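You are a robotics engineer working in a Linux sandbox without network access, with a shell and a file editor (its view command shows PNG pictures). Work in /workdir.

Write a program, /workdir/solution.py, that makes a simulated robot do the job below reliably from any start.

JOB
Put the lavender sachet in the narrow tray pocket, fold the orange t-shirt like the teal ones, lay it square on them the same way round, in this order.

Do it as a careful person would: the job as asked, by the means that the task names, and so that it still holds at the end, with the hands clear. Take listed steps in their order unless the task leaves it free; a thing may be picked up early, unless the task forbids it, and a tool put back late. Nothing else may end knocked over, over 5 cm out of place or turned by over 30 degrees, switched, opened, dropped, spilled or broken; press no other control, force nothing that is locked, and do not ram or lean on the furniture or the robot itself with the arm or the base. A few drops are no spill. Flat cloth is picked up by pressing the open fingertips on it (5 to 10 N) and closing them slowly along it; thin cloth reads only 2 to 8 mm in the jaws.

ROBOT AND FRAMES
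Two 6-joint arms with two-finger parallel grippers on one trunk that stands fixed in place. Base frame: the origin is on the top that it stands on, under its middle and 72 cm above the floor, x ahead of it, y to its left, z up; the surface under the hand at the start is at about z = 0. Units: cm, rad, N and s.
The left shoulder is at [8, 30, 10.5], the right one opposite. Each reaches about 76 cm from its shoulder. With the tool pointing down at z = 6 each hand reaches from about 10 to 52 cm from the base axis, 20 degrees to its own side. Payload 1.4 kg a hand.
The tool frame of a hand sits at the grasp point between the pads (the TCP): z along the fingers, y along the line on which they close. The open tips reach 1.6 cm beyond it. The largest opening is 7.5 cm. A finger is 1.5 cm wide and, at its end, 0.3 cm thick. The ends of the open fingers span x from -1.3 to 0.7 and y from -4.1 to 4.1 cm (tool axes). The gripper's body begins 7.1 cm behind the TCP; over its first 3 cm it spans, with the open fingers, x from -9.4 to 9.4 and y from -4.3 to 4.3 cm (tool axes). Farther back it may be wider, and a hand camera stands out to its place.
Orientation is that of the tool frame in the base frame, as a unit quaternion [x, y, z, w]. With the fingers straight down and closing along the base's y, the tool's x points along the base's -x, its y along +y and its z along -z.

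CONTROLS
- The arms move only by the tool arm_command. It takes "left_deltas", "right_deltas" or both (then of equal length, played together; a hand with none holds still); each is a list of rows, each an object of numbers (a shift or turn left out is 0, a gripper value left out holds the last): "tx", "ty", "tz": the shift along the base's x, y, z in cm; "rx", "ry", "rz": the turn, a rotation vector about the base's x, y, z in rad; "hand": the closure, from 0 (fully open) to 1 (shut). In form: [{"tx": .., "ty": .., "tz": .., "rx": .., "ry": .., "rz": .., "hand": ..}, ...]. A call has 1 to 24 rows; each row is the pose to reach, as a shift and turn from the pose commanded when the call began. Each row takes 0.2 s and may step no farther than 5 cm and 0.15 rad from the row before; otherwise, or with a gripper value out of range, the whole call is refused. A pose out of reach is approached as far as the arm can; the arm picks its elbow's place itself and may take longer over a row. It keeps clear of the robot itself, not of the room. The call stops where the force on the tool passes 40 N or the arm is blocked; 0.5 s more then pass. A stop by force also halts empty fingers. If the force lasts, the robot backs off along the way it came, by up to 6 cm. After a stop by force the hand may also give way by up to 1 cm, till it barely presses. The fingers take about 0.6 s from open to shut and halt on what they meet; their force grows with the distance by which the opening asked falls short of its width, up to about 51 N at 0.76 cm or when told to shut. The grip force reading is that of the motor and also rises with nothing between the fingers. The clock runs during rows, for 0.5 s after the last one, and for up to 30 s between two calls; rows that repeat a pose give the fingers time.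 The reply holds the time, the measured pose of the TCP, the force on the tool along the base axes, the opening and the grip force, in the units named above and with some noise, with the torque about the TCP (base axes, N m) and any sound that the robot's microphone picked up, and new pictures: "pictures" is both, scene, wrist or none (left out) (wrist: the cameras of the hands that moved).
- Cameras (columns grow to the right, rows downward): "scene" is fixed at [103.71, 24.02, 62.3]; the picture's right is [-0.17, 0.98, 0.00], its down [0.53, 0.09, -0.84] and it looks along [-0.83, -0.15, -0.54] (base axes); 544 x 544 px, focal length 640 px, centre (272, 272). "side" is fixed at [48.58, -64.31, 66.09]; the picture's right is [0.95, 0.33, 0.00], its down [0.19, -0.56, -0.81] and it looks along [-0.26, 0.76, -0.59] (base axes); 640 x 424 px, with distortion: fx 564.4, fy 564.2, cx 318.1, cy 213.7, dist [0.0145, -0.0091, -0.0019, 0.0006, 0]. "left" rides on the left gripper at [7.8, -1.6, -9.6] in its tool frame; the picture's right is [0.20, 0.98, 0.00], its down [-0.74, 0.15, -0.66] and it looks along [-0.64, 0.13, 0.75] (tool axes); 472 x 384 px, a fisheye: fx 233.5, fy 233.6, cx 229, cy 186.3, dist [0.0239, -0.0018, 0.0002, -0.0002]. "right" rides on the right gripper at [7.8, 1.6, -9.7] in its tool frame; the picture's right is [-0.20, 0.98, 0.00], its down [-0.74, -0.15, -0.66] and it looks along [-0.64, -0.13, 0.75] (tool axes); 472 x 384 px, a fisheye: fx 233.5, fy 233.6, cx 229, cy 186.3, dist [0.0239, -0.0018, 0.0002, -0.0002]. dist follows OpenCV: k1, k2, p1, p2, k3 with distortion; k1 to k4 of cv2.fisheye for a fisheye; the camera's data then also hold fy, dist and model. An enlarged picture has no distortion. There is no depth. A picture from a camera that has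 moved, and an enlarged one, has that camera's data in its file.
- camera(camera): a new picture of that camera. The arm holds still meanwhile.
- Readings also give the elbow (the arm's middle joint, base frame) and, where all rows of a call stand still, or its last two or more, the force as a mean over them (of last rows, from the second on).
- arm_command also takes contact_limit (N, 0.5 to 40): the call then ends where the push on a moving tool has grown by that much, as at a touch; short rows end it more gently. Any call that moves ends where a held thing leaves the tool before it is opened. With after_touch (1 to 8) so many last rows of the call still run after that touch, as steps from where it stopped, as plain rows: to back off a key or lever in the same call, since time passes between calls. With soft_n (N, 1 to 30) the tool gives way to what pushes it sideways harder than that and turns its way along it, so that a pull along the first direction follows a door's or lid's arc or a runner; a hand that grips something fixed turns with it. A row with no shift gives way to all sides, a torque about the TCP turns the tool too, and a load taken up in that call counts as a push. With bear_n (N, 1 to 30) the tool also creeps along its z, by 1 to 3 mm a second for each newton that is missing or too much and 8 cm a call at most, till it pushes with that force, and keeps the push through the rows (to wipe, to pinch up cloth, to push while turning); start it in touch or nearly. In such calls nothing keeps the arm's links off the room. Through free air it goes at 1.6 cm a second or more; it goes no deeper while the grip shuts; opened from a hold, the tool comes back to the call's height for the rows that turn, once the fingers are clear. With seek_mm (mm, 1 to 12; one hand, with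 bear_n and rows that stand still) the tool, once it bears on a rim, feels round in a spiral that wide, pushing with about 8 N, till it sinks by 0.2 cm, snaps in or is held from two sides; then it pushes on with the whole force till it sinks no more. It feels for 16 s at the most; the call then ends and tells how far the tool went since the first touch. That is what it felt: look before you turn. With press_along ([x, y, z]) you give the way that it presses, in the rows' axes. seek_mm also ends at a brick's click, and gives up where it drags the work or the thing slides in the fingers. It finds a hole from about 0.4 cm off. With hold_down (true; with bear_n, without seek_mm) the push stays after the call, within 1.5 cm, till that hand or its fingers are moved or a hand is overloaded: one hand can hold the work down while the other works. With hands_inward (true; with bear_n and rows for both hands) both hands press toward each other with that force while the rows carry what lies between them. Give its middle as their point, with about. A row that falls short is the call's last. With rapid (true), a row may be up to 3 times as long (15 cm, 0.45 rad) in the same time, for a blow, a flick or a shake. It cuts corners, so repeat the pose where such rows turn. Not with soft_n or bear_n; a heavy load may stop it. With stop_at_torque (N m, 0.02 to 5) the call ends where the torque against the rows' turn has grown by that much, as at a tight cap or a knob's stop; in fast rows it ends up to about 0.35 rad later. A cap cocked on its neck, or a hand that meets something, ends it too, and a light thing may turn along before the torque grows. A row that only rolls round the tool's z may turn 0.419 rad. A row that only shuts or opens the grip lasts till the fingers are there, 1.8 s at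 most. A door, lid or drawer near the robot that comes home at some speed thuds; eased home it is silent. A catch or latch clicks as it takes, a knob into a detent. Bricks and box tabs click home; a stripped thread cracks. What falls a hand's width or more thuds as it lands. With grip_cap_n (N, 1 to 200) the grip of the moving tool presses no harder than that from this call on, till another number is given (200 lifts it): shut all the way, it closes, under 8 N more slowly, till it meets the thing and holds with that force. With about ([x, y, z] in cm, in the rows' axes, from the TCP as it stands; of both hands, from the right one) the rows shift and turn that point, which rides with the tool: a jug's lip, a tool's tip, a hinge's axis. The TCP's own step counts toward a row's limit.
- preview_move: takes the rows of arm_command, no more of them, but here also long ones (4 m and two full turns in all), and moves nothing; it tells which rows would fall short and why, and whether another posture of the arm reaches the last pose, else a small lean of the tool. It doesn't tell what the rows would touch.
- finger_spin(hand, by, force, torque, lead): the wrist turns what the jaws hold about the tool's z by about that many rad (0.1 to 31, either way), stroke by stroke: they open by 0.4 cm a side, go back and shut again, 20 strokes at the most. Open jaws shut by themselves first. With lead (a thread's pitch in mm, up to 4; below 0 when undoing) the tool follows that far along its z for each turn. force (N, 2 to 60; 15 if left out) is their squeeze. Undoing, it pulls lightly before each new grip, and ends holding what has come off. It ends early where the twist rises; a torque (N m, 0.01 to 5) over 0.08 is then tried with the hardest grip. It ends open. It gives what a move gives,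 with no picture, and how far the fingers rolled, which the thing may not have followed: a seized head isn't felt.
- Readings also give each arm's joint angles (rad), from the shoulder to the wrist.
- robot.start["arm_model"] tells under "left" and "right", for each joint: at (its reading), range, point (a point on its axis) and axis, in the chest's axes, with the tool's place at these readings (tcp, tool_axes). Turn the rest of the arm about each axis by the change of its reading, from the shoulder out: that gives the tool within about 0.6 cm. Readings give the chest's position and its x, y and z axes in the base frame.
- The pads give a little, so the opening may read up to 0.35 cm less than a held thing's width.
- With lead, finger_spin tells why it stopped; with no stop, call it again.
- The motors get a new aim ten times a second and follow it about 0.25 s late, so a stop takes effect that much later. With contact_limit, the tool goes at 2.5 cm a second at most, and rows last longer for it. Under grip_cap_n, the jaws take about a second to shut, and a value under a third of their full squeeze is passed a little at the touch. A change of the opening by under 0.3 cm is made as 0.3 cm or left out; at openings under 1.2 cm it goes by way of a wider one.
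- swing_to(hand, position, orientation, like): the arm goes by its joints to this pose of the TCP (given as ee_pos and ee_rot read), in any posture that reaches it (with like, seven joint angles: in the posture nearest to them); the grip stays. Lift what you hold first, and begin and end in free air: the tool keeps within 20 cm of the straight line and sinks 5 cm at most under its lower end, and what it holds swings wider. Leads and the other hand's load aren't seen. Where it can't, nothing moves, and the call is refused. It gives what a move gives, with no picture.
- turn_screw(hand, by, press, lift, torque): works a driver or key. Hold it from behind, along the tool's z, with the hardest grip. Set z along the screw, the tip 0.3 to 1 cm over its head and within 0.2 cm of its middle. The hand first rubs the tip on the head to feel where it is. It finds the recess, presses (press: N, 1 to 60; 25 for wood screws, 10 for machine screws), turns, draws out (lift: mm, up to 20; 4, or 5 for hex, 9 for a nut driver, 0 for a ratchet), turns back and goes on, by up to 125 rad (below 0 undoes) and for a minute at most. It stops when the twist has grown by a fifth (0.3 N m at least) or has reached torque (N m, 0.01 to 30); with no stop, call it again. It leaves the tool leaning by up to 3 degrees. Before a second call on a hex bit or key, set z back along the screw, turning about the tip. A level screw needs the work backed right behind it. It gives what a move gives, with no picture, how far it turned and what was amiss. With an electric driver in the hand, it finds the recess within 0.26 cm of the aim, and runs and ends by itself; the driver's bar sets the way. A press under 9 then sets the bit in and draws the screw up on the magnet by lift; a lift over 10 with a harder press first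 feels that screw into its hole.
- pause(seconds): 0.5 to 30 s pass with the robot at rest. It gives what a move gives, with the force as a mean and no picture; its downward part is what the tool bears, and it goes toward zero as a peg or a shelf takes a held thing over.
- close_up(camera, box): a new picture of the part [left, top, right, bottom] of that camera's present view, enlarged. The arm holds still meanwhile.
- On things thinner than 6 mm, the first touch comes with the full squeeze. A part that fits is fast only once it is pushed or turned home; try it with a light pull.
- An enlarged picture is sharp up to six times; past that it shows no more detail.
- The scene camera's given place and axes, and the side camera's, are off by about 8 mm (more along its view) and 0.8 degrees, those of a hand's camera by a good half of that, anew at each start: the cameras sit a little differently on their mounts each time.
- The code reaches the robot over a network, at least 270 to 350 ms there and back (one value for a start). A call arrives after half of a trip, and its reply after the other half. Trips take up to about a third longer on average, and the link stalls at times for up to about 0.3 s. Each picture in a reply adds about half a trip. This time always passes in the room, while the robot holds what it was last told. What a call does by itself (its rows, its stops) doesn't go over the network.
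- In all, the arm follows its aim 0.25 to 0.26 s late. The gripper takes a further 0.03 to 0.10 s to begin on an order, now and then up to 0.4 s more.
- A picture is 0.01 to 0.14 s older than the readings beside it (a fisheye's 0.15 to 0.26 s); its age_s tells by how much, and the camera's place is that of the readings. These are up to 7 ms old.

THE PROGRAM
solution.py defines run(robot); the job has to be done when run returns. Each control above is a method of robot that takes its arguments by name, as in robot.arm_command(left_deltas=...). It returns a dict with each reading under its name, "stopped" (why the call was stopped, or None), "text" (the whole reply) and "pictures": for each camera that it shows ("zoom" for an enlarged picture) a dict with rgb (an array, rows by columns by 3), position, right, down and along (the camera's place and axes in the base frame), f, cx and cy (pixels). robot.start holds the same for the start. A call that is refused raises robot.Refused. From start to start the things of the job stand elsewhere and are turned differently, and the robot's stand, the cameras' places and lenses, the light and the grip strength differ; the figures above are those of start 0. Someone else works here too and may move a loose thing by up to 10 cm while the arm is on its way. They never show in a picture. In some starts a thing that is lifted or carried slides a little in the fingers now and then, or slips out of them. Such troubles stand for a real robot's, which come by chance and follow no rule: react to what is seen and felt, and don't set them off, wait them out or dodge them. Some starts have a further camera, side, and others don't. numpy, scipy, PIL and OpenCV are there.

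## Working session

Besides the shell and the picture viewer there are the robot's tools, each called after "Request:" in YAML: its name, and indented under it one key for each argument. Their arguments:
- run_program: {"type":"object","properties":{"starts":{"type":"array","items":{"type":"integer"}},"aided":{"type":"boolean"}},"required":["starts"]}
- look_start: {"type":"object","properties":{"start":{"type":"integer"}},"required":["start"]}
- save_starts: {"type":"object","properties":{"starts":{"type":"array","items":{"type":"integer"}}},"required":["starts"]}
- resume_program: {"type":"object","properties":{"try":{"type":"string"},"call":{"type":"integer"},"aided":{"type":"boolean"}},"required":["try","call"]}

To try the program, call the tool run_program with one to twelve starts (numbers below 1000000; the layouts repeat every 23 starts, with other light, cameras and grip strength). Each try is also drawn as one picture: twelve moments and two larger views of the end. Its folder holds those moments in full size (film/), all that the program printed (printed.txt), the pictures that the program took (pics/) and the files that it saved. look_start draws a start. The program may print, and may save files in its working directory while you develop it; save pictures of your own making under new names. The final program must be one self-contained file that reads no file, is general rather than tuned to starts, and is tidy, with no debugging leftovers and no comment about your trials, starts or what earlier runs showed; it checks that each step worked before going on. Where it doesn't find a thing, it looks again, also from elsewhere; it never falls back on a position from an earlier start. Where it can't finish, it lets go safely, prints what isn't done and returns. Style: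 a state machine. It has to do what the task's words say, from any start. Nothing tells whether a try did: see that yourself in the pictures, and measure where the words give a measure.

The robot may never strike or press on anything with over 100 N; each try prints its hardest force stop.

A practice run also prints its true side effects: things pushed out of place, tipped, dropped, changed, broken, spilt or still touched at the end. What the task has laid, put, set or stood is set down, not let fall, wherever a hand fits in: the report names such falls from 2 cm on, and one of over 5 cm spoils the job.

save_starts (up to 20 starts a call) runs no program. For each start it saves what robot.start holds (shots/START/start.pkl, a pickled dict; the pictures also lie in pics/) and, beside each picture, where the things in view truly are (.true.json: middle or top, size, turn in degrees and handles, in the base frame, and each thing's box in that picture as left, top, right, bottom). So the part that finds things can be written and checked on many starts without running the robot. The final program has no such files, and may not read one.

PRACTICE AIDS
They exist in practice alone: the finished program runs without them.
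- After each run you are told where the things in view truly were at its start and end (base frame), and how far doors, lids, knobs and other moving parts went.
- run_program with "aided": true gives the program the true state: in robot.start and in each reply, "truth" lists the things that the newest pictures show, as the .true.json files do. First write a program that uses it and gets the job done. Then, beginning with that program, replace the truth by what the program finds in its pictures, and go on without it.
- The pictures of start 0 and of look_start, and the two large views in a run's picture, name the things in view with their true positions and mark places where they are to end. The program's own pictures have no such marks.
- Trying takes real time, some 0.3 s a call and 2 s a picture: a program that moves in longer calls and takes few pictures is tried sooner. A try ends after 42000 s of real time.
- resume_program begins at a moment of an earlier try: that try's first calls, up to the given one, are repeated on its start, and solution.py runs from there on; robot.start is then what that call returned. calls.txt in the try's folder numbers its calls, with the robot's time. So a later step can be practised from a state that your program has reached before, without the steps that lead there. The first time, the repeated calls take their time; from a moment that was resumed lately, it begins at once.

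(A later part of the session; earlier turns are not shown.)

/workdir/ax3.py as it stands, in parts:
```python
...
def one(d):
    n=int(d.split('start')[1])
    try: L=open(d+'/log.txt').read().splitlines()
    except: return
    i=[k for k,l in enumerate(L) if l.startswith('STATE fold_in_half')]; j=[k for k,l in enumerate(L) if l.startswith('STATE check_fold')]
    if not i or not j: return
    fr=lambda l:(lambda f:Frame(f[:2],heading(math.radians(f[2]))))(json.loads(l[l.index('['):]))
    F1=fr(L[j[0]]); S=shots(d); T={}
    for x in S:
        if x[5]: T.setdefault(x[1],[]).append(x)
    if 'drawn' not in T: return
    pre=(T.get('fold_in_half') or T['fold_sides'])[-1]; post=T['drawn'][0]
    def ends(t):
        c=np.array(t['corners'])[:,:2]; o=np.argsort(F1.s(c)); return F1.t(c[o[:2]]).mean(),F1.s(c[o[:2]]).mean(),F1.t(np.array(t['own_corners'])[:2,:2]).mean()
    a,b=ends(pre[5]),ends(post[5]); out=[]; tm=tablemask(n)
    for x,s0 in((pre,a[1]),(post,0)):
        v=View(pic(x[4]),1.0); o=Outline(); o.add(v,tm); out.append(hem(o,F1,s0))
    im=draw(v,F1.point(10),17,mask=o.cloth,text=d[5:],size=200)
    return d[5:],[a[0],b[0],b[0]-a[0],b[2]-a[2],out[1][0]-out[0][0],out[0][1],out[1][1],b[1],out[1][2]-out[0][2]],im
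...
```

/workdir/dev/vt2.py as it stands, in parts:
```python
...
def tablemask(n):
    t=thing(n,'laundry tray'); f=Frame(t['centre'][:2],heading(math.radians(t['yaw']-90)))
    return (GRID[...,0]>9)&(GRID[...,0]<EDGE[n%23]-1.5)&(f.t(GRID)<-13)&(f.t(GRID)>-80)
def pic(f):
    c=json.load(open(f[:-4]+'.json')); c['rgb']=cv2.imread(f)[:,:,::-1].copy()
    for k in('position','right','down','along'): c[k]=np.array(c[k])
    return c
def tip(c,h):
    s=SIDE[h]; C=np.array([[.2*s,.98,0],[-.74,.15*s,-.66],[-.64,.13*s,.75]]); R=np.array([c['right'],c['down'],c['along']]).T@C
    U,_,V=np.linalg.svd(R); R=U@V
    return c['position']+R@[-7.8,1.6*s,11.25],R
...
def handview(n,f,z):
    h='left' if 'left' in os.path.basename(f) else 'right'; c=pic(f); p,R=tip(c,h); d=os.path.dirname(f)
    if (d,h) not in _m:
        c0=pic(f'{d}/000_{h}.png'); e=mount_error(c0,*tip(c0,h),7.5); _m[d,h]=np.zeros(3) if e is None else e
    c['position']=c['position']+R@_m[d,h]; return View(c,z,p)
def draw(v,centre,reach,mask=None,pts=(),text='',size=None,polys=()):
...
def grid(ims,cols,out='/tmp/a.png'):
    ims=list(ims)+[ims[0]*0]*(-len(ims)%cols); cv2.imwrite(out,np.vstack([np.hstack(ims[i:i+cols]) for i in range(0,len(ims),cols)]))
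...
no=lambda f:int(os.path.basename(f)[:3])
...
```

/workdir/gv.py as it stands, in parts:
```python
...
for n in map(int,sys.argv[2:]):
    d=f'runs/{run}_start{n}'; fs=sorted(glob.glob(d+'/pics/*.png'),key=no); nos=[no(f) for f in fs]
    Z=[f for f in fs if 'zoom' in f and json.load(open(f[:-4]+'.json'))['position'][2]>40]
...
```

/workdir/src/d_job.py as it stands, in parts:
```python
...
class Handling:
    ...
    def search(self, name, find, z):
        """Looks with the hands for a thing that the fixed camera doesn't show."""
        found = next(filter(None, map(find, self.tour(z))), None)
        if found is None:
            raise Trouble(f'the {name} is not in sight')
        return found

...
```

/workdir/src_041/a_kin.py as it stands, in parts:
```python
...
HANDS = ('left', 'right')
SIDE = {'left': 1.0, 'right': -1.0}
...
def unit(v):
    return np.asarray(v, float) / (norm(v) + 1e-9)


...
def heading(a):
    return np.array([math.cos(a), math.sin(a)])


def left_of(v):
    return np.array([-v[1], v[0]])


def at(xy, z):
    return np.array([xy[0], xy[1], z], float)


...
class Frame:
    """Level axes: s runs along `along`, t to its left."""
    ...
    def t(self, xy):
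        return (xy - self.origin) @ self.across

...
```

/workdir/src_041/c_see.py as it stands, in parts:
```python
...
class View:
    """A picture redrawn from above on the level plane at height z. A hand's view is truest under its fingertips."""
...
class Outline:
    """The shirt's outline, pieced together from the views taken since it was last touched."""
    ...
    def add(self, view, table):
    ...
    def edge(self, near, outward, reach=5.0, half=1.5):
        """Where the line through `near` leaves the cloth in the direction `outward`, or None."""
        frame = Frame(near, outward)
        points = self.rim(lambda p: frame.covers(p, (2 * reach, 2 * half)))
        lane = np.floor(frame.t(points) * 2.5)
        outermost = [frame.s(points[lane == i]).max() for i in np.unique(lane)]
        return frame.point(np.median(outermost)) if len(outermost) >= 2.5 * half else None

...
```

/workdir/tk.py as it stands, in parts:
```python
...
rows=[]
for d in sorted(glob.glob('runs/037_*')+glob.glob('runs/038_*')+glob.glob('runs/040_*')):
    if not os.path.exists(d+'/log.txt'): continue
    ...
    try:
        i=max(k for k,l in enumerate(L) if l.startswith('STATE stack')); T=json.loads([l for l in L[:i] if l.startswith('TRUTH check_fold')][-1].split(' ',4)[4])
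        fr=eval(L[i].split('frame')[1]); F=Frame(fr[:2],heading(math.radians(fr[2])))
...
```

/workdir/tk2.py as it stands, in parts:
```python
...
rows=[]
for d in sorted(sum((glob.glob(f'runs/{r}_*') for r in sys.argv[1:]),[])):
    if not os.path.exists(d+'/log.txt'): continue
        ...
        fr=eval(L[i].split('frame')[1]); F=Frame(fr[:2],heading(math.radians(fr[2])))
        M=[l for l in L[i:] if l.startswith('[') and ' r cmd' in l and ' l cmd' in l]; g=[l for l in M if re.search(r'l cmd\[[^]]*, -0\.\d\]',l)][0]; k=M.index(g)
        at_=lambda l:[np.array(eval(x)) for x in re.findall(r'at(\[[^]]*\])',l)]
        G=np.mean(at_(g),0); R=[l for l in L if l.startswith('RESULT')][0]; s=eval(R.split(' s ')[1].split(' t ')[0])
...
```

View /tmp/a.png

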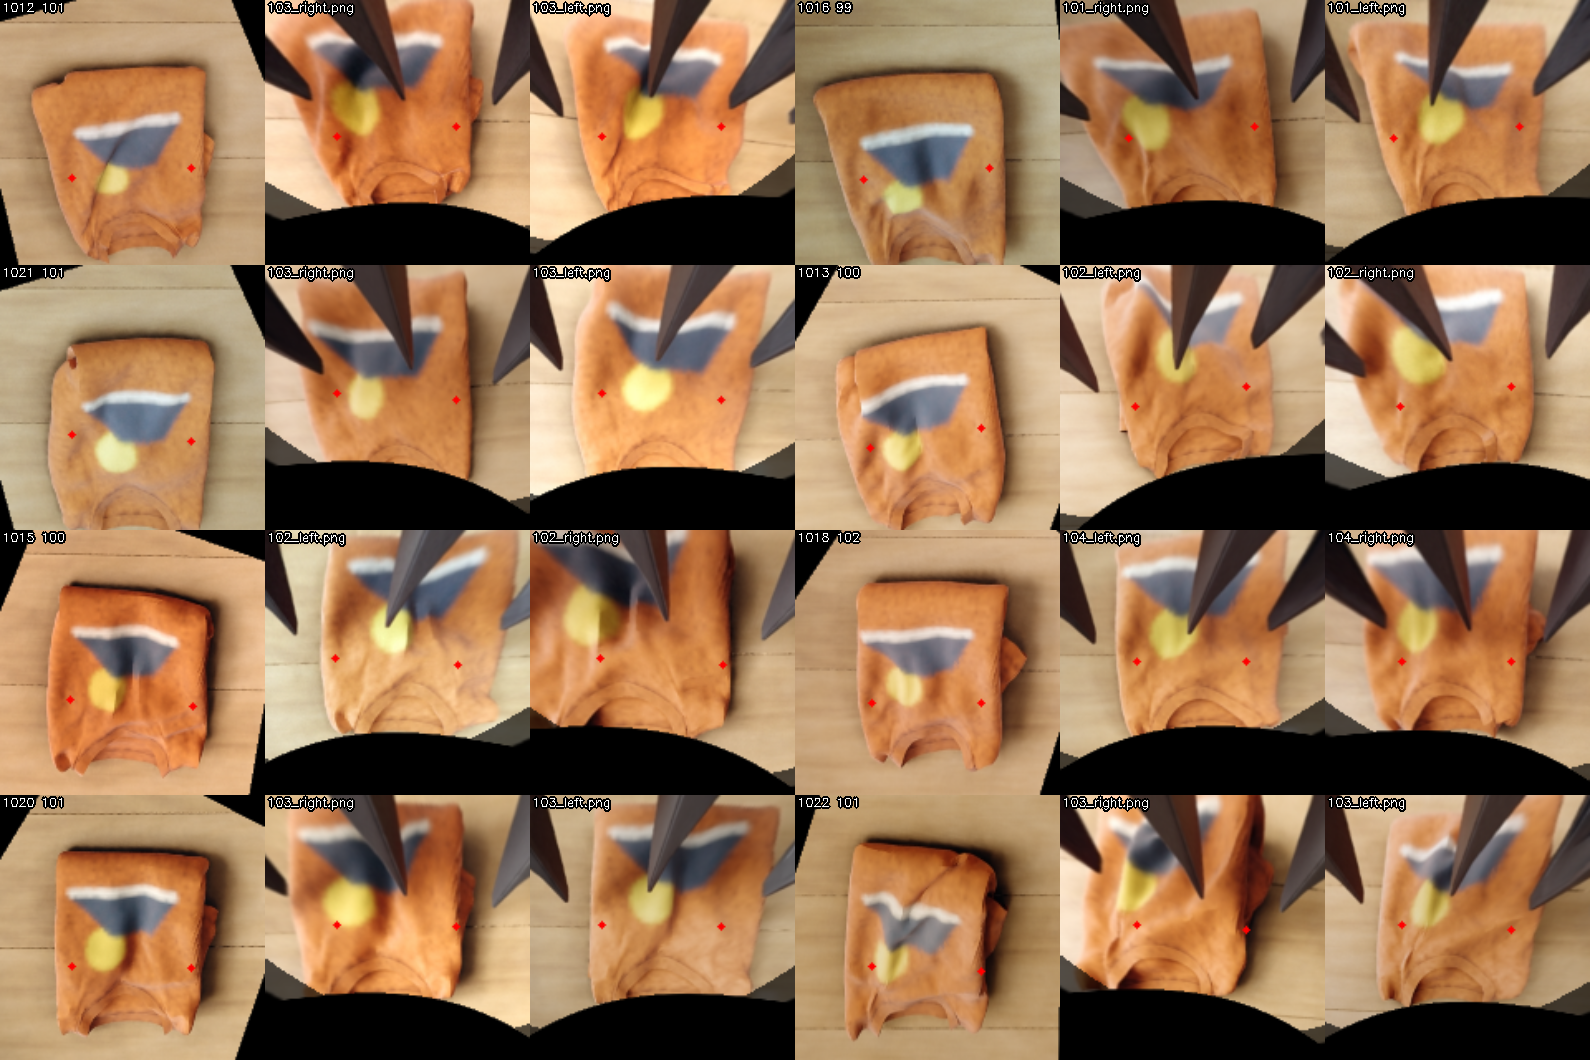

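```bash
cd /workdir && grep -h "^END" runs/040_start483/log.txt | cut -c1-2500; echo; cat > sz.py <<'E'
exec(open('/workdir/dev/vt2.py').read())
for d in sorted(glob.glob('runs/038_*')+glob.glob('runs/040_*')):
    try:
        L=open(d+'/log.txt').read().splitlines(); E=json.loads([l for l in L if l.startswith('END')][0][4:])
        s=[t for t in E if 'orange' in t['name']][0]; t=max((t for t in E if 'teal' in t['name']),key=lambda t:t['centre'][2])
        f=Frame(t['centre'][:2],heading(math.radians(t['yaw']-90))); q=np.array(s['corners'])[:,:2]
        i=max(k for k,l in enumerate(L) if l.startswith('STATE stack')); ex=eval([l for l in L[i:] if 'extents' in l][0].split('extents')[1])
        print(d[5:],s.get('size'),t['size'],'s',np.round(np.sort(f.s(q)),1),'t',np.round(np.sort(f.t(q)),1),'neck',round(f.s(np.array(s['neck'][:2])),1),'near/far',ex[:2])
    except Exception as e: print(d,type(e).__name__,e)
E
OMP_NUM_THREADS=1 python sz.py
```

```text
END [{"name": "lavender sachet", "centre": [46.9, 29.4, 1.7], "size": [6.2, 4.0, 2.2], "yaw": 90.0, "tilt": 0, "foot_top_z": [0.6, 2.8]}, {"name": "narrow tray pocket", "top": [47.3, 30.2, 0.6], "size": [22.4, 5.8], "yaw": 91.0}, {"name": "orange t-shirt", "centre": [31.4, 29.4, 6.0], "corners": [[20.3, 36.7, 5.7], [20.3, 20.6, 4.3], [40.9, 21.0, 5.5], [41.5, 37.2, 6.7]], "top_z": 7.8, "own_corners": [[24.4, 27.1, 5.7], [25.7, 29.5, 5.6], [29.7, 34.0, 5.7], [30.3, 22.2, 4.9]], "lies_open": 0.27, "neck": [23.1, 29.1, 4.9]}, {"name": "folded teal t-shirt", "centre": [30.9, 29.8, 3.7], "size": [18.9, 22.9, 2.1], "yaw": 91.0, "tilt": 0, "foot_top_z": [2.7, 4.8]}, {"name": "folded teal t-shirt", "centre": [30.6, 30.1, 1.6], "size": [18.9, 22.9, 2.1], "yaw": 90.0, "tilt": 0, "foot_top_z": [0.4, 2.8]}, {"name": "laundry tray",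 "centre": [34.0, 30.0, 1.2], "size": [24.0, 33.6, 2.4], "yaw": 91.0, "tilt": 0, "foot_top_z": [0.0, 2.4]}]

038_start452 None [18.9, 22.9, 2.1] s [-11.  -10.    8.3  10.9] t [-9.2 -6.4  7.4  8.4] neck -10.5 near/far [-3.5, 19.0]
038_start462 None [18.9, 22.9, 2.1] s [-9.7 -9.6 10.5 11.5] t [-8.7 -8.1  8.2  9.6] neck -10.7 near/far [-4.7, 17.7]
038_start463 None [18.9, 22.9, 2.1] s [-9.1 -9.   9.7 10.7] t [-9.6 -8.6  8.1  8.7] neck -9.9 near/far [-1.9, 18.9]
038_start464 None [18.9, 22.9, 2.1] s [-10.1  -9.7  10.7  11. ] t [-7.9 -7.7  6.7  9. ] neck -9.5 near/far [-4.7, 17.5]
038_start466 None [18.9, 22.9, 2.1] s [-12.  -10.1   9.5  10.6] t [-9.6 -8.5  7.   8.8] neck -11.4 near/far [-3.3, 18.3]
038_start468 None [18.9, 22.9, 2.1] s [-10.5  -9.   10.4  11.3] t [-8.9 -8.2  8.4  8.8] neck -10.0 near/far [-3.2, 19.0]
038_start470 None [18.9, 22.9, 2.1] s [-11.2 -10.5   9.6  10.4] t [-9.3 -8.7  7.3  8.2] neck -10.9 near/far [-2.6, 18.7]
038_start471 None [18.9, 22.9, 2.1] s [-10.7  -9.1   8.8  10.4] t [-9.1 -8.   7.  10.1] neck -10.4 near/far [-2.5, 19.6]
038_start472 None [18.9, 22.9, 2.1] s [-10.3  -9.8   8.6  10. ] t [-10.5  -8.5   7.3  10. ] neck -10.5 near/far [-2.3, 19.2]
038_start474 None [18.9, 22.9, 2.1] s [-11.6 -11.4   9.1  10.1] t [-8.5 -7.3  8.5  8.8] neck -11.8 near/far [-4.7, 18.6]
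038_start480 None [18.9, 22.9, 2.1] s [-10.6 -10.1   9.8  11.4] t [-7.8 -7.   9.1  9.1] neck -10.5 near/far [-4.1, 18.8]
038_start482 None [18.9, 22.9, 2.1] s [-10.   -9.7  10.5  10.7] t [-8.3 -6.8  8.8  9.6] neck -10.1 near/far [-3.7, 18.1]
040_start483 None [18.9, 22.9, 2.1] s [-10.8 -10.5   9.8  10.7] t [-9.  -9.   7.1  7.2] neck -7.8 near/far [-4.7, 17.8]
040_start484 None [18.9, 22.9, 2.1] s [-13.2 -11.4   7.9   8.3] t [-10.4  -9.1   4.3  10.8] neck -12.2 near/far [-3.5, 18.6]
040_start485 None [18.9, 22.9, 2.1] s [-10.4  -9.7   9.8   9.9] t [-9.3 -8.3  9.8 10.2] neck -10.9 near/far [-4.7, 19.2]
040_start486 None [18.9, 22.9, 2.1] s [-10.2 -10.    9.6  10.4] t [-9.7 -9.5  7.6  8.6] neck -10.8 near/far [-1.9, 19.8]
040_start487 None [18.9, 22.9, 2.1] s [-11.5 -10.2  10.4  10.7] t [-7.8 -7.6  6.7  8.9] neck -8.8 near/far [-4.4, 17.6]
040_start488 None [18.9, 22.9, 2.1] s [-10.5 -10.2   9.4  10. ] t [-9.7 -8.   7.1 10.1] neck -10.8 near/far [-2.6, 19.4]
040_start489 None [18.9, 22.9, 2.1] s [-12.2  -9.3  10.4  10.6] t [-8.7 -8.3  5.6  9.1] neck -11.2 near/far [-5.2, 17.2]
040_start490 None [18.9, 22.9, 2.1] s [-10.4 -10.4   9.   10.2] t [-10.1  -9.2   8.1   9.1] neck -9.4 near/far [-2.5, 19.5]
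040_start491 None [18.9, 22.9, 2.1] s [-10.7  -9.5   9.8  10.6] t [-9.8 -9.5  8.7  8.8] neck -10.9 near/far [-2.5, 19.0]
040_start492 None [18.9, 22.9, 2.1] s [-11.5 -10.4  10.2  10.9] t [-8.8 -7.6  8.2  8.7] neck -11.0 near/far [-4.2, 18.2]
040_start493 None [18.9, 22.9, 2.1] s [-11.9 -11.5   9.3   9.9] t [-8.6 -8.4  7.5  9.3] neck -11.8 near/far [-3.0, 18.7]
runs/040_start494 IndexError list index out of range
```

```bash
cd /workdir && cat > oh.py <<'E'
exec(open('/workdir/dev/vt2.py').read())
rows=[]
for d in sorted(glob.glob('runs/036_*')+glob.glob('runs/037_*')+glob.glob('runs/038_*')+glob.glob('runs/040_*')):
    try:
        L=open(d+'/log.txt').read().splitlines(); n=int(d.split('start')[1])
        i=max(k for k,l in enumerate(L) if l.startswith('STATE check_fold')); fr=eval(L[i].split('frame')[1]); F=Frame(fr[:2],heading(math.radians(fr[2])))
        T=json.loads([l for l in L[i:] if l.startswith('TRUTH check_fold')][0].split(' ',4)[4])
        j=max(k for k,l in enumerate(L) if l.startswith('STATE fold_in_half')); P=[json.loads(l.split(' ',4)[4]) for l in L[j:i] if l.startswith('TRUTH')]
        oc=F.s(np.array(T['own_corners'])[:2,:2]); ex=eval([l for l in L[i:] if 'extents' in l][0].split('extents')[1])
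        B=[l for l in L[j:i] if 'BLIND' in l][0]; st=re.findall(r'st(\[[^]]*\])',B); rock=re.findall(r'rock([\d.]+)',B)
        col=[l for l in L[j:i] if 'collar' in l][0].split('collar')[1]
        M=[l for l in L[j:i] if l.startswith('[') and ' r cmd' in l and ' l cmd' in l]; at_=lambda l:np.mean([np.array(eval(x)) for x in re.findall(r'at(\[[^]]*\])',l)],0); cm=lambda l:np.mean([np.array(eval(x)) for x in re.findall(r'cmd(\[[^]]*\])',l)],0)
        g=[l for l in M if re.search(r'l cmd\[[^]]*, -0\.\d\]',l)][-1]; k=M.index(g); land=M[-2]
        nk0=F.s(np.array(P[0]['neck'][:2])); h0=F.s(np.array(P[0]['own_corners'])[:2,:2]).mean(); nk1=F.s(np.array(P[-1]['neck'][:2])); h1=F.s(np.array(P[-1]['own_corners'])[:2,:2]).mean()
        rows.append((n%23,f"{d[5:8]} {n} hem {oc.mean():4.1f} neck {F.s(np.array(T['neck'][:2])):4.1f} near {ex[0]} far {ex[1]} | before: len {nk0-h0:.1f} pinch below neck {nk0-F.s(at_(g)[:2]):.1f} drawn: hem {h1:.1f} neck {nk1:.1f} below {nk1-F.s(at_(M[k+1])[:2]):.1f} | land cmd {F.s(cm(land)[:2]):.1f} at {F.s(at_(land)[:2]):.1f} x0 {fr[0]} rock {rock[0]}"))
    except Exception as e: pass
for r in sorted(rows): print('L%-2d'%r[0],r[1])
E
OMP_NUM_THREADS=1 python oh.py
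```

```text
L0  037 437 hem  0.6 neck -3.4 near -4.3 far 18.0 | before: len 40.9 pinch below neck 9.0 drawn: hem 0.6 neck -2.1 below -42.0 | land cmd -0.7 at -0.5 x0 22.0 rock 0.24
L0  040 483 hem  1.6 neck -5.0 near -4.7 far 17.8 | before: len 40.2 pinch below neck 9.6 drawn: hem 1.5 neck 41.7 below 1.9 | land cmd -0.6 at -0.4 x0 22.0 rock 0.24
L1  037 438 hem  1.2 neck -2.4 near -3.8 far 18.0 | before: len 41.3 pinch below neck 10.3 drawn: hem 1.0 neck -0.4 below -40.4 | land cmd -0.9 at -0.6 x0 22.0 rock 0.24
L1  040 484 hem  2.3 neck -3.1 near -3.0 far 18.7 | before: len 40.0 pinch below neck 10.6 drawn: hem 2.3 neck 42.3 below 2.7 | land cmd -0.3 at -0.1 x0 22.1 rock 0.24
L2  036 416 hem  2.1 neck -3.8 near -4.2 far 19.4 | before: len 40.0 pinch below neck 7.0 drawn: hem 2.0 neck -1.0 below -40.4 | land cmd -0.2 at 0.1 x0 22.0 rock 0.24
L2  038 462 hem  1.3 neck -4.2 near -4.7 far 17.7 | before: len 41.0 pinch below neck 5.2 drawn: hem 1.2 neck 42.2 below 2.3 | land cmd -0.5 at -0.4 x0 20.5 rock 0.24
L2  040 485 hem  1.5 neck -3.9 near -5.3 far 19.4 | before: len 40.6 pinch below neck 8.8 drawn: hem 1.5 neck 42.1 below 2.6 | land cmd -0.3 at -0.2 x0 22.0 rock 0.24
L3  038 463 hem  0.1 neck -1.1 near -2.1 far 18.8 | before: len 40.9 pinch below neck 8.1 drawn: hem 0.1 neck 41.0 below 1.8 | land cmd 0.0 at 0.1 x0 21.9 rock 0.24
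L3  040 486 hem  1.5 neck -2.1 near -2.0 far 19.7 | before: len 40.3 pinch below neck 8.6 drawn: hem 1.3 neck 41.7 below 2.1 | land cmd -0.1 at 0.1 x0 21.9 rock 0.24
L4  038 464 hem  1.8 neck -4.4 near -4.8 far 17.6 | before: len 40.6 pinch below neck 8.5 drawn: hem 1.4 neck 42.0 below 1.8 | land cmd -0.8 at -0.6 x0 21.9 rock 0.24
L4  040 487 hem  1.5 neck -4.0 near -4.6 far 17.7 | before: len 39.9 pinch below neck 8.4 drawn: hem 1.5 neck 41.4 below 1.4 | land cmd -0.6 at -0.4 x0 22.0 rock 0.24
L5  037 442 hem  1.8 neck -3.3 near -3.5 far 19.1 | before: len 39.3 pinch below neck 0.1 drawn: hem 1.8 neck 0.4 below -39.4 | land cmd -0.7 at -0.3 x0 22.0 rock 0.24
L5  040 488 hem  1.7 neck -2.8 near -2.3 far 19.3 | before: len 39.3 pinch below neck 7.8 drawn: hem 1.6 neck 40.9 below 1.5 | land cmd -0.4 at -0.3 x0 22.0 rock 0.24
L6  038 466 hem  1.2 neck -3.2 near -3.3 far 18.3 | before: len 41.4 pinch below neck 9.9 drawn: hem 1.1 neck 42.4 below 2.6 | land cmd -0.7 at -0.6 x0 22.0 rock 0.24
L6  040 489 hem  1.7 neck -4.3 near -5.4 far 17.2 | before: len 40.6 pinch below neck 9.2 drawn: hem 1.6 neck 42.2 below 2.3 | land cmd -0.7 at -0.5 x0 22.0 rock 0.24
L7  037 444 hem  2.1 neck -3.7 near -2.8 far 19.2 | before: len 40.2 pinch below neck 1.1 drawn: hem 2.0 neck -0.0 below -39.6 | land cmd -0.4 at -0.3 x0 22.0 rock 0.24
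L7  040 490 hem  2.1 neck -3.0 near -3.0 far 19.6 | before: len 39.5 pinch below neck 7.9 drawn: hem 2.1 neck 41.6 below 1.9 | land cmd -0.3 at -0.0 x0 22.0 rock 0.24
L8  038 468 hem  0.6 neck -3.0 near -3.1 far 19.1 | before: len 41.2 pinch below neck 8.4 drawn: hem 0.4 neck 41.6 below 2.0 | land cmd -0.3 at 0.0 x0 22.0 rock 0.24
L8  040 491 hem  1.0 neck -3.5 near -2.5 far 19.0 | before: len 40.6 pinch below neck 8.6 drawn: hem 1.0 neck 41.6 below 2.4 | land cmd -0.0 at 0.2 x0 22.0 rock 0.24
L9  037 446 hem  0.9 neck -4.4 near -4.1 far 18.4 | before: len 40.8 pinch below neck 5.5 drawn: hem 0.9 neck -1.8 below -41.8 | land cmd -0.8 at -0.6 x0 21.2 rock 0.24
L9  040 492 hem  0.9 neck -4.1 near -4.1 far 18.3 | before: len 41.3 pinch below neck 7.6 drawn: hem 0.5 neck 41.8 below 2.2 | land cmd -0.7 at -0.4 x0 22.0 rock 0.24
L10 038 470 hem  0.5 neck -3.3 near -2.7 far 18.7 | before: len 41.2 pinch below neck 9.0 drawn: hem 0.7 neck 41.9 below 2.5 | land cmd -0.2 at -0.1 x0 22.0 rock 0.24
L10 040 493 hem  1.9 neck -3.2 near -3.0 far 18.7 | before: len 40.4 pinch below neck 8.2 drawn: hem 1.5 neck 41.9 below 2.2 | land cmd -0.6 at -0.3 x0 22.0 rock 0.24
L11 038 471 hem  1.2 neck -2.6 near -2.5 far 19.6 | before: len 40.6 pinch below neck 9.0 drawn: hem 1.0 neck 41.6 below 1.7 | land cmd -0.4 at -0.0 x0 22.0 rock 0.24
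L12 038 472 hem  0.8 neck -2.3 near -2.3 far 19.2 | before: len 40.4 pinch below neck 7.8 drawn: hem 0.7 neck 41.1 below 1.6 | land cmd -0.3 at 0.1 x0 22.0 rock 0.24
L13 037 450 hem  0.6 neck -4.1 near -4.5 far 17.9 | before: len 40.6 pinch below neck 1.2 drawn: hem 0.6 neck -0.1 below -39.1 | land cmd -0.1 at 0.1 x0 22.0 rock 0.24
L14 038 474 hem  2.5 neck -3.8 near -4.7 far 18.6 | before: len 40.0 pinch below neck 9.2 drawn: hem 2.1 neck 42.1 below 2.4 | land cmd -0.6 at -0.2 x0 22.0 rock 0.24
L15 037 452 hem  0.8 neck -2.7 near -3.0 far 20.3 | before: len 41.4 pinch below neck 33.0 drawn: hem 0.7 neck -2.6 below -11.9 | land cmd 9.1 at 8.8 x0 22.0 rock 0.24
L15 038 452 hem  1.9 neck -3.3 near -3.5 far 19.0 | before: len 40.3 pinch below neck 11.8 drawn: hem 1.4 neck 41.7 below 2.0 | land cmd -0.2 at 0.1 x0 22.0 rock 0.24
L16 037 453 hem  1.9 neck -2.7 near -3.5 far 18.8 | before: len 39.8 pinch below neck 0.9 drawn: hem 1.8 neck 1.6 below -37.8 | land cmd -0.3 at -0.2 x0 22.0 rock 0.24
L17 037 454 hem  1.2 neck -3.5 near -3.4 far 18.6 | before: len 40.6 pinch below neck 9.1 drawn: hem 1.2 neck 0.1 below -39.7 | land cmd -0.7 at -0.5 x0 22.0 rock 0.24
L18 037 455 hem  1.7 neck -3.5 near -3.7 far 18.0 | before: len 40.0 pinch below neck 0.7 drawn: hem 1.7 neck 0.1 below -39.8 | land cmd -0.6 at -0.5 x0 22.0 rock 0.24
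L19 037 456 hem  0.4 neck -3.0 near -3.3 far 18.5 | before: len 40.6 pinch below neck 7.8 drawn: hem 0.5 neck 1.3 below -37.5 | land cmd -0.1 at 0.2 x0 22.0 rock 0.24
L20 038 480 hem  0.7 neck -4.1 near -4.1 far 18.8 | before: len 40.9 pinch below neck 8.9 drawn: hem 0.5 neck 41.4 below 1.6 | land cmd -0.4 at -0.2 x0 22.0 rock 0.24
L21 037 458 hem  0.4 neck -2.0 near -3.6 far 18.8 | before: len 40.0 pinch below neck 0.6 drawn: hem 0.4 neck 0.4 below -39.0 | land cmd -0.2 at 0.0 x0 21.6 rock 0.24
L22 036 436 hem  0.8 neck -3.3 near -3.0 far 18.2 | before: len 40.7 pinch below neck 7.7 drawn: hem 0.7 neck 1.0 below -38.5 | land cmd -0.3 at -0.1 x0 22.0 rock 0.24
L22 038 482 hem  1.1 neck -3.9 near -3.9 far 18.2 | before: len 40.8 pinch below neck 7.0 drawn: hem 1.1 neck 41.9 below 2.3 | land cmd -0.3 at -0.2 x0 22.0 rock 0.24
```

```bash
cd /workdir && cat > hg2.py <<'E'
"""hem-part grips sorted by distance to the hem edge"""
exec(open('/workdir/dev/vt2.py').read())
rows=[]; C=160
for d in sorted(sum((glob.glob(f'runs/{r}_*') for r in sys.argv[1:]),[])):
    n=int(d.split('start')[1]); fs=sorted(glob.glob(d+'/pics/*.png'),key=no); nos=[no(f) for f in fs]
    for h in HANDS:
        for f in fs:
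            if f.endswith(h+'.png') and nos.count(no(f))==1 and no(f)>45:
                p,R=tip(pic(f),h)
                if p[0]<30 and 3.5<p[2]<7:
                    v=handview(n,f,.2); o=Outline(); o.add(v,tablemask(n)); al=unit(-R[:2,0]); al=al*np.sign(al[0]); inw=-SIDE[h]*left_of(al)
                    e=o.edge(p[:2]+3.5*inw-6.5*al,-al,3)
                    dist=None if e is None else round((p[:2]-e)@al,1)
                    z=[g for g in fs if 'zoom' in g and no(g)>no(f)+2][0]
                    im=draw(View(pic(z),.8),p[:2]-[1,4*SIDE[h]],10,size=C,text=f'{n} {h[0]} {dist}')
                    rows.append((dist or 0,im)); break
rows.sort(key=lambda r:r[0]); print([r[0] for r in rows]); grid([r[1] for r in rows],10)
E
OMP_NUM_THREADS=1 python hg2.py 039 041 040
```

```text
[0, 0, 0, 0, 0, 0, 0, 0, 0, 0, 0, 0, 0, 0, 0, 0, 0, 0, 0, 0, 0, 0, 0, 0, 0, 0, 0, 0, 0, 0, 0, 0, 0, 0, 0, 0, 0, 0, 0, np.float64(5.5), np.float64(6.1), np.float64(6.4), np.float64(6.6), np.float64(6.6), np.float64(6.6), np.float64(6.7), np.float64(6.7), np.float64(6.7), np.float64(6.8), np.float64(6.8), np.float64(6.8), np.float64(6.8), np.float64(6.8), np.float64(6.8), np.float64(6.9), np.float64(7.0), np.float64(7.0), np.float64(7.0), np.float64(7.0), np.float64(7.1), np.float64(7.1), np.float64(7.1), np.float64(7.2), np.float64(7.2), np.float64(7.2), np.float64(7.2), np.float64(7.3), np.float64(7.4), np.float64(7.5), np.float64(7.7)]
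```

View /tmp/a.png

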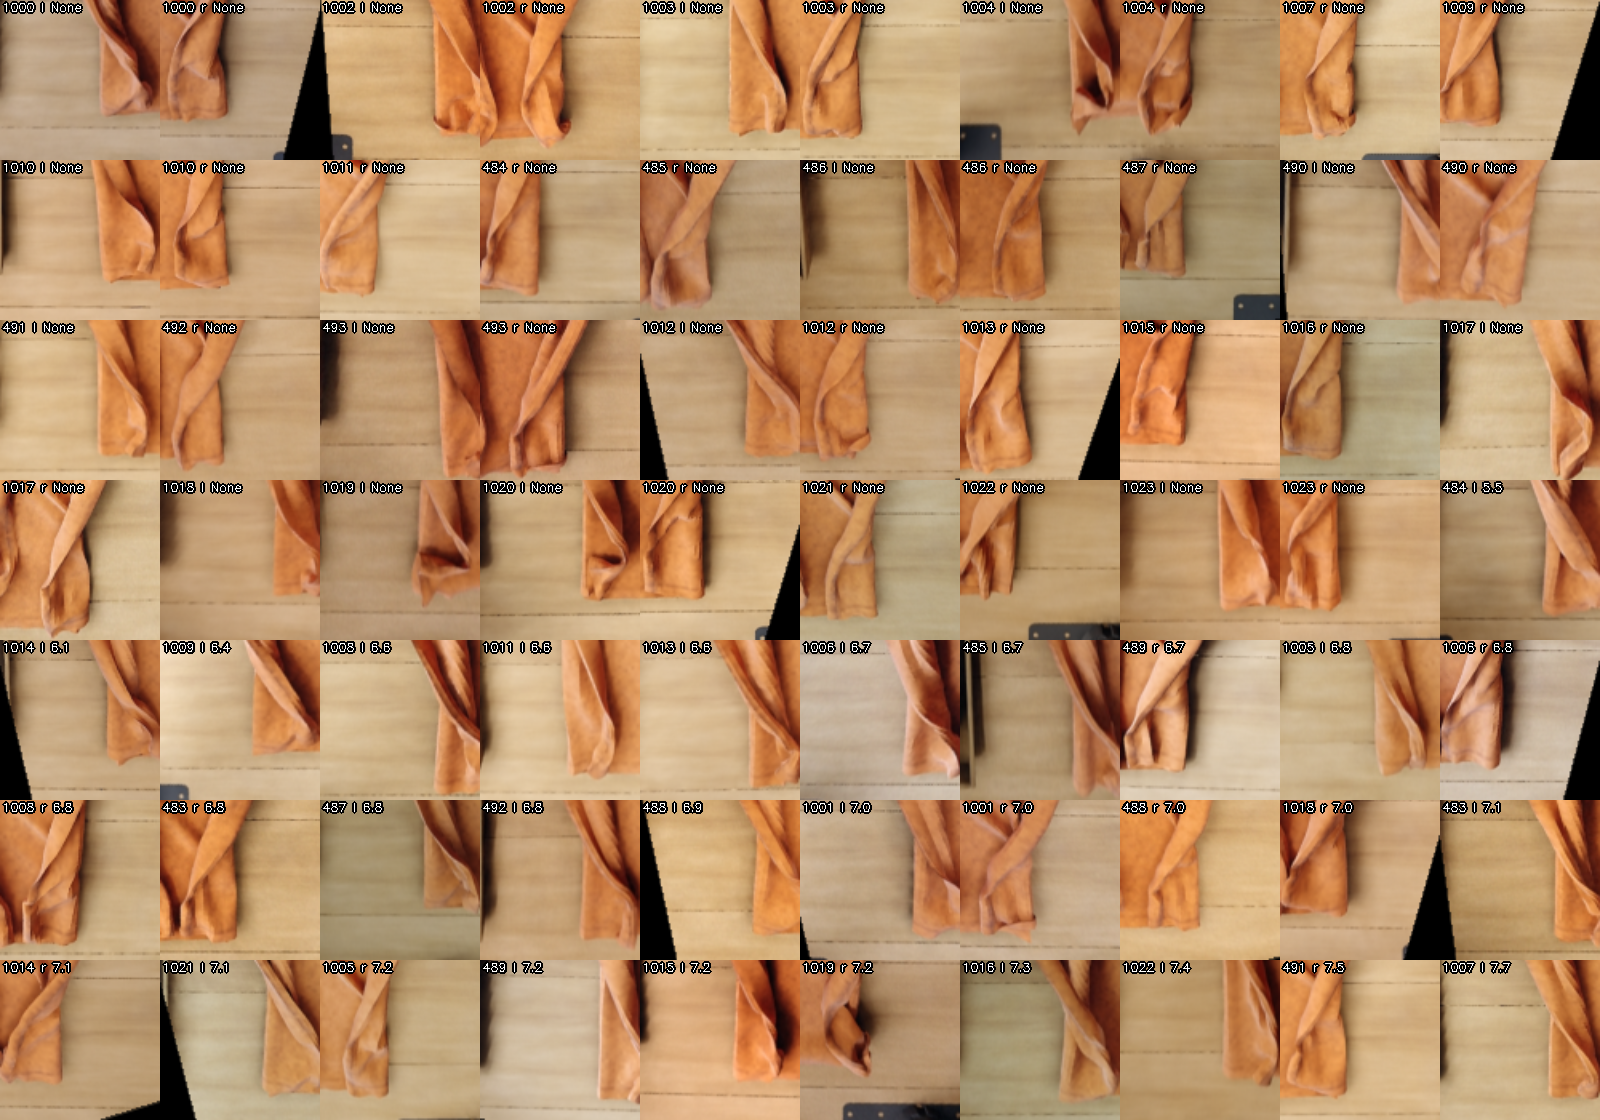

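```bash
cd /workdir && sed -i 's|e=o.edge(p\[:2\]+3.5\*inw-6.5\*al,-al,3)|Fr=Frame(p[:2]+3.5*inw,al); st=GRID[o.cloth\&Fr.covers(GRID,(24,2))]|; s|dist=None if e is None else round((p\[:2\]-e)@al,1)|dist=float(round(-np.percentile(Fr.s(st),1),1))|' hg2.py && OMP_NUM_THREADS=1 python hg2.py 039 041 040; grep -n "class Frame" -A32 src/a_kin.py; grep -n "def off_base" -A12 src/a_kin.py
```

```text
[5.5, 6.0, 6.3, 6.4, 6.5, 6.5, 6.6, 6.6, 6.7, 6.7, 6.8, 6.8, 6.8, 6.8, 6.8, 6.8, 6.8, 6.8, 6.9, 6.9, 6.9, 6.9, 6.9, 7.0, 7.0, 7.0, 7.0, 7.1, 7.2, 7.2, 7.2, 7.2, 7.2, 7.3, 7.3, 7.3, 7.3, 7.3, 7.3, 7.3, 7.3, 7.4, 7.5, 7.5, 7.5, 7.5, 7.6, 7.6, 7.6, 7.7, 7.7, 7.7, 7.7, 7.7, 7.8, 7.8, 7.8, 7.9, 7.9, 8.0, 8.0, 8.0, 8.0, 8.2, 8.2, 8.2, 8.3, 8.4, 8.5, 9.0]
77:class Frame:
78-    """Level axes: s runs along `along`, t to its left."""
79-
80-    def __init__(self, origin, along):
81-        self.origin, self.along = np.asarray(origin, float), unit(along)
82-        self.across = left_of(self.along)
83-
84-    def point(self, s, t=0.0):
85-        return self.origin + s * self.along + t * self.across
86-
87-    def s(self, xy):
88-        return (xy - self.origin) @ self.along
89-
90-    def t(self, xy):
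91-        return (xy - self.origin) @ self.across
92-
93-    def covers(self, xy, size, margin=0.0):
94-        return (abs(self.s(xy)) < size[0] / 2 + margin) & (abs(self.t(xy)) < size[1] / 2 + margin)
95-
96-
97-# ---------------------------------------------------------------- reach and clearance
98-
99-BASE = {'left': np.array([6.0, 30.0]), 'right': np.array([6.0, -30.0])}
100-UPPER, FORE, BEND, WRIST, TOOL_Z, TOOL_X, TIP = 26.4, 25.22, 0.2402, 7.4, 18.23, 4.41, 1.6
101-Q_LOW = np.array([-2.4, -1.45, 0.3, -1.49, -1.45, -2.0])
102-Q_HIGH = np.array([2.4, 2.0, 2.8, 1.49, 1.45, 2.0])
103-
104-# Spheres that cover the left arm: link, place in the link's axes, radius. The last two are its camera.
105-SPHERES = np.array([
106-    (0, 0, 0, -8.5, 4.6), (0, 2.5, 0, 0.6, 4.7), (0, 7.9, 0, -4.1, 1.9),
107-    (1, 0, 0, 3.1, 5.1), (1, 0.6, 0, 8.7, 3.7), (1, 0, 0, 15, 3.6), (1, 0, 0, 20, 3.4), (1, 0, 0, 26.4, 4.3),
108-    (2, -4, 0, 5, 3.3), (2, -3, 0, 10, 3.3), (2, -2, 0, 15, 2.8), (2, -1, 0, 20, 2.6),
109-    (2, 0, 3, 25.2, 3), (2, 0, -3, 25.2, 3),
137:def off_base(hand, p):
138-    """The position nearest p that is far enough from the arm's base, and from the trunk, for a hand at that height."""
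139-    for centre, least in ((BASE[hand], min(10.5 + 0.35 * p[2], 14.0)), (np.zeros(2), 11.0)):
140-        p = at(centre + unit(p[:2] - centre) * max(norm(p[:2] - centre), least), p[2])
141-    return p
142-
143-
144-def clear_of_base(y, by):
145-    """The least x at which a place at this y lies that far from the right arm's base."""
146-    return BASE['right'][0] + math.sqrt(max(by ** 2 - (y - BASE['right'][1]) ** 2, 0))
147-
148-
149-def farthest_x(hand, y, z):
```

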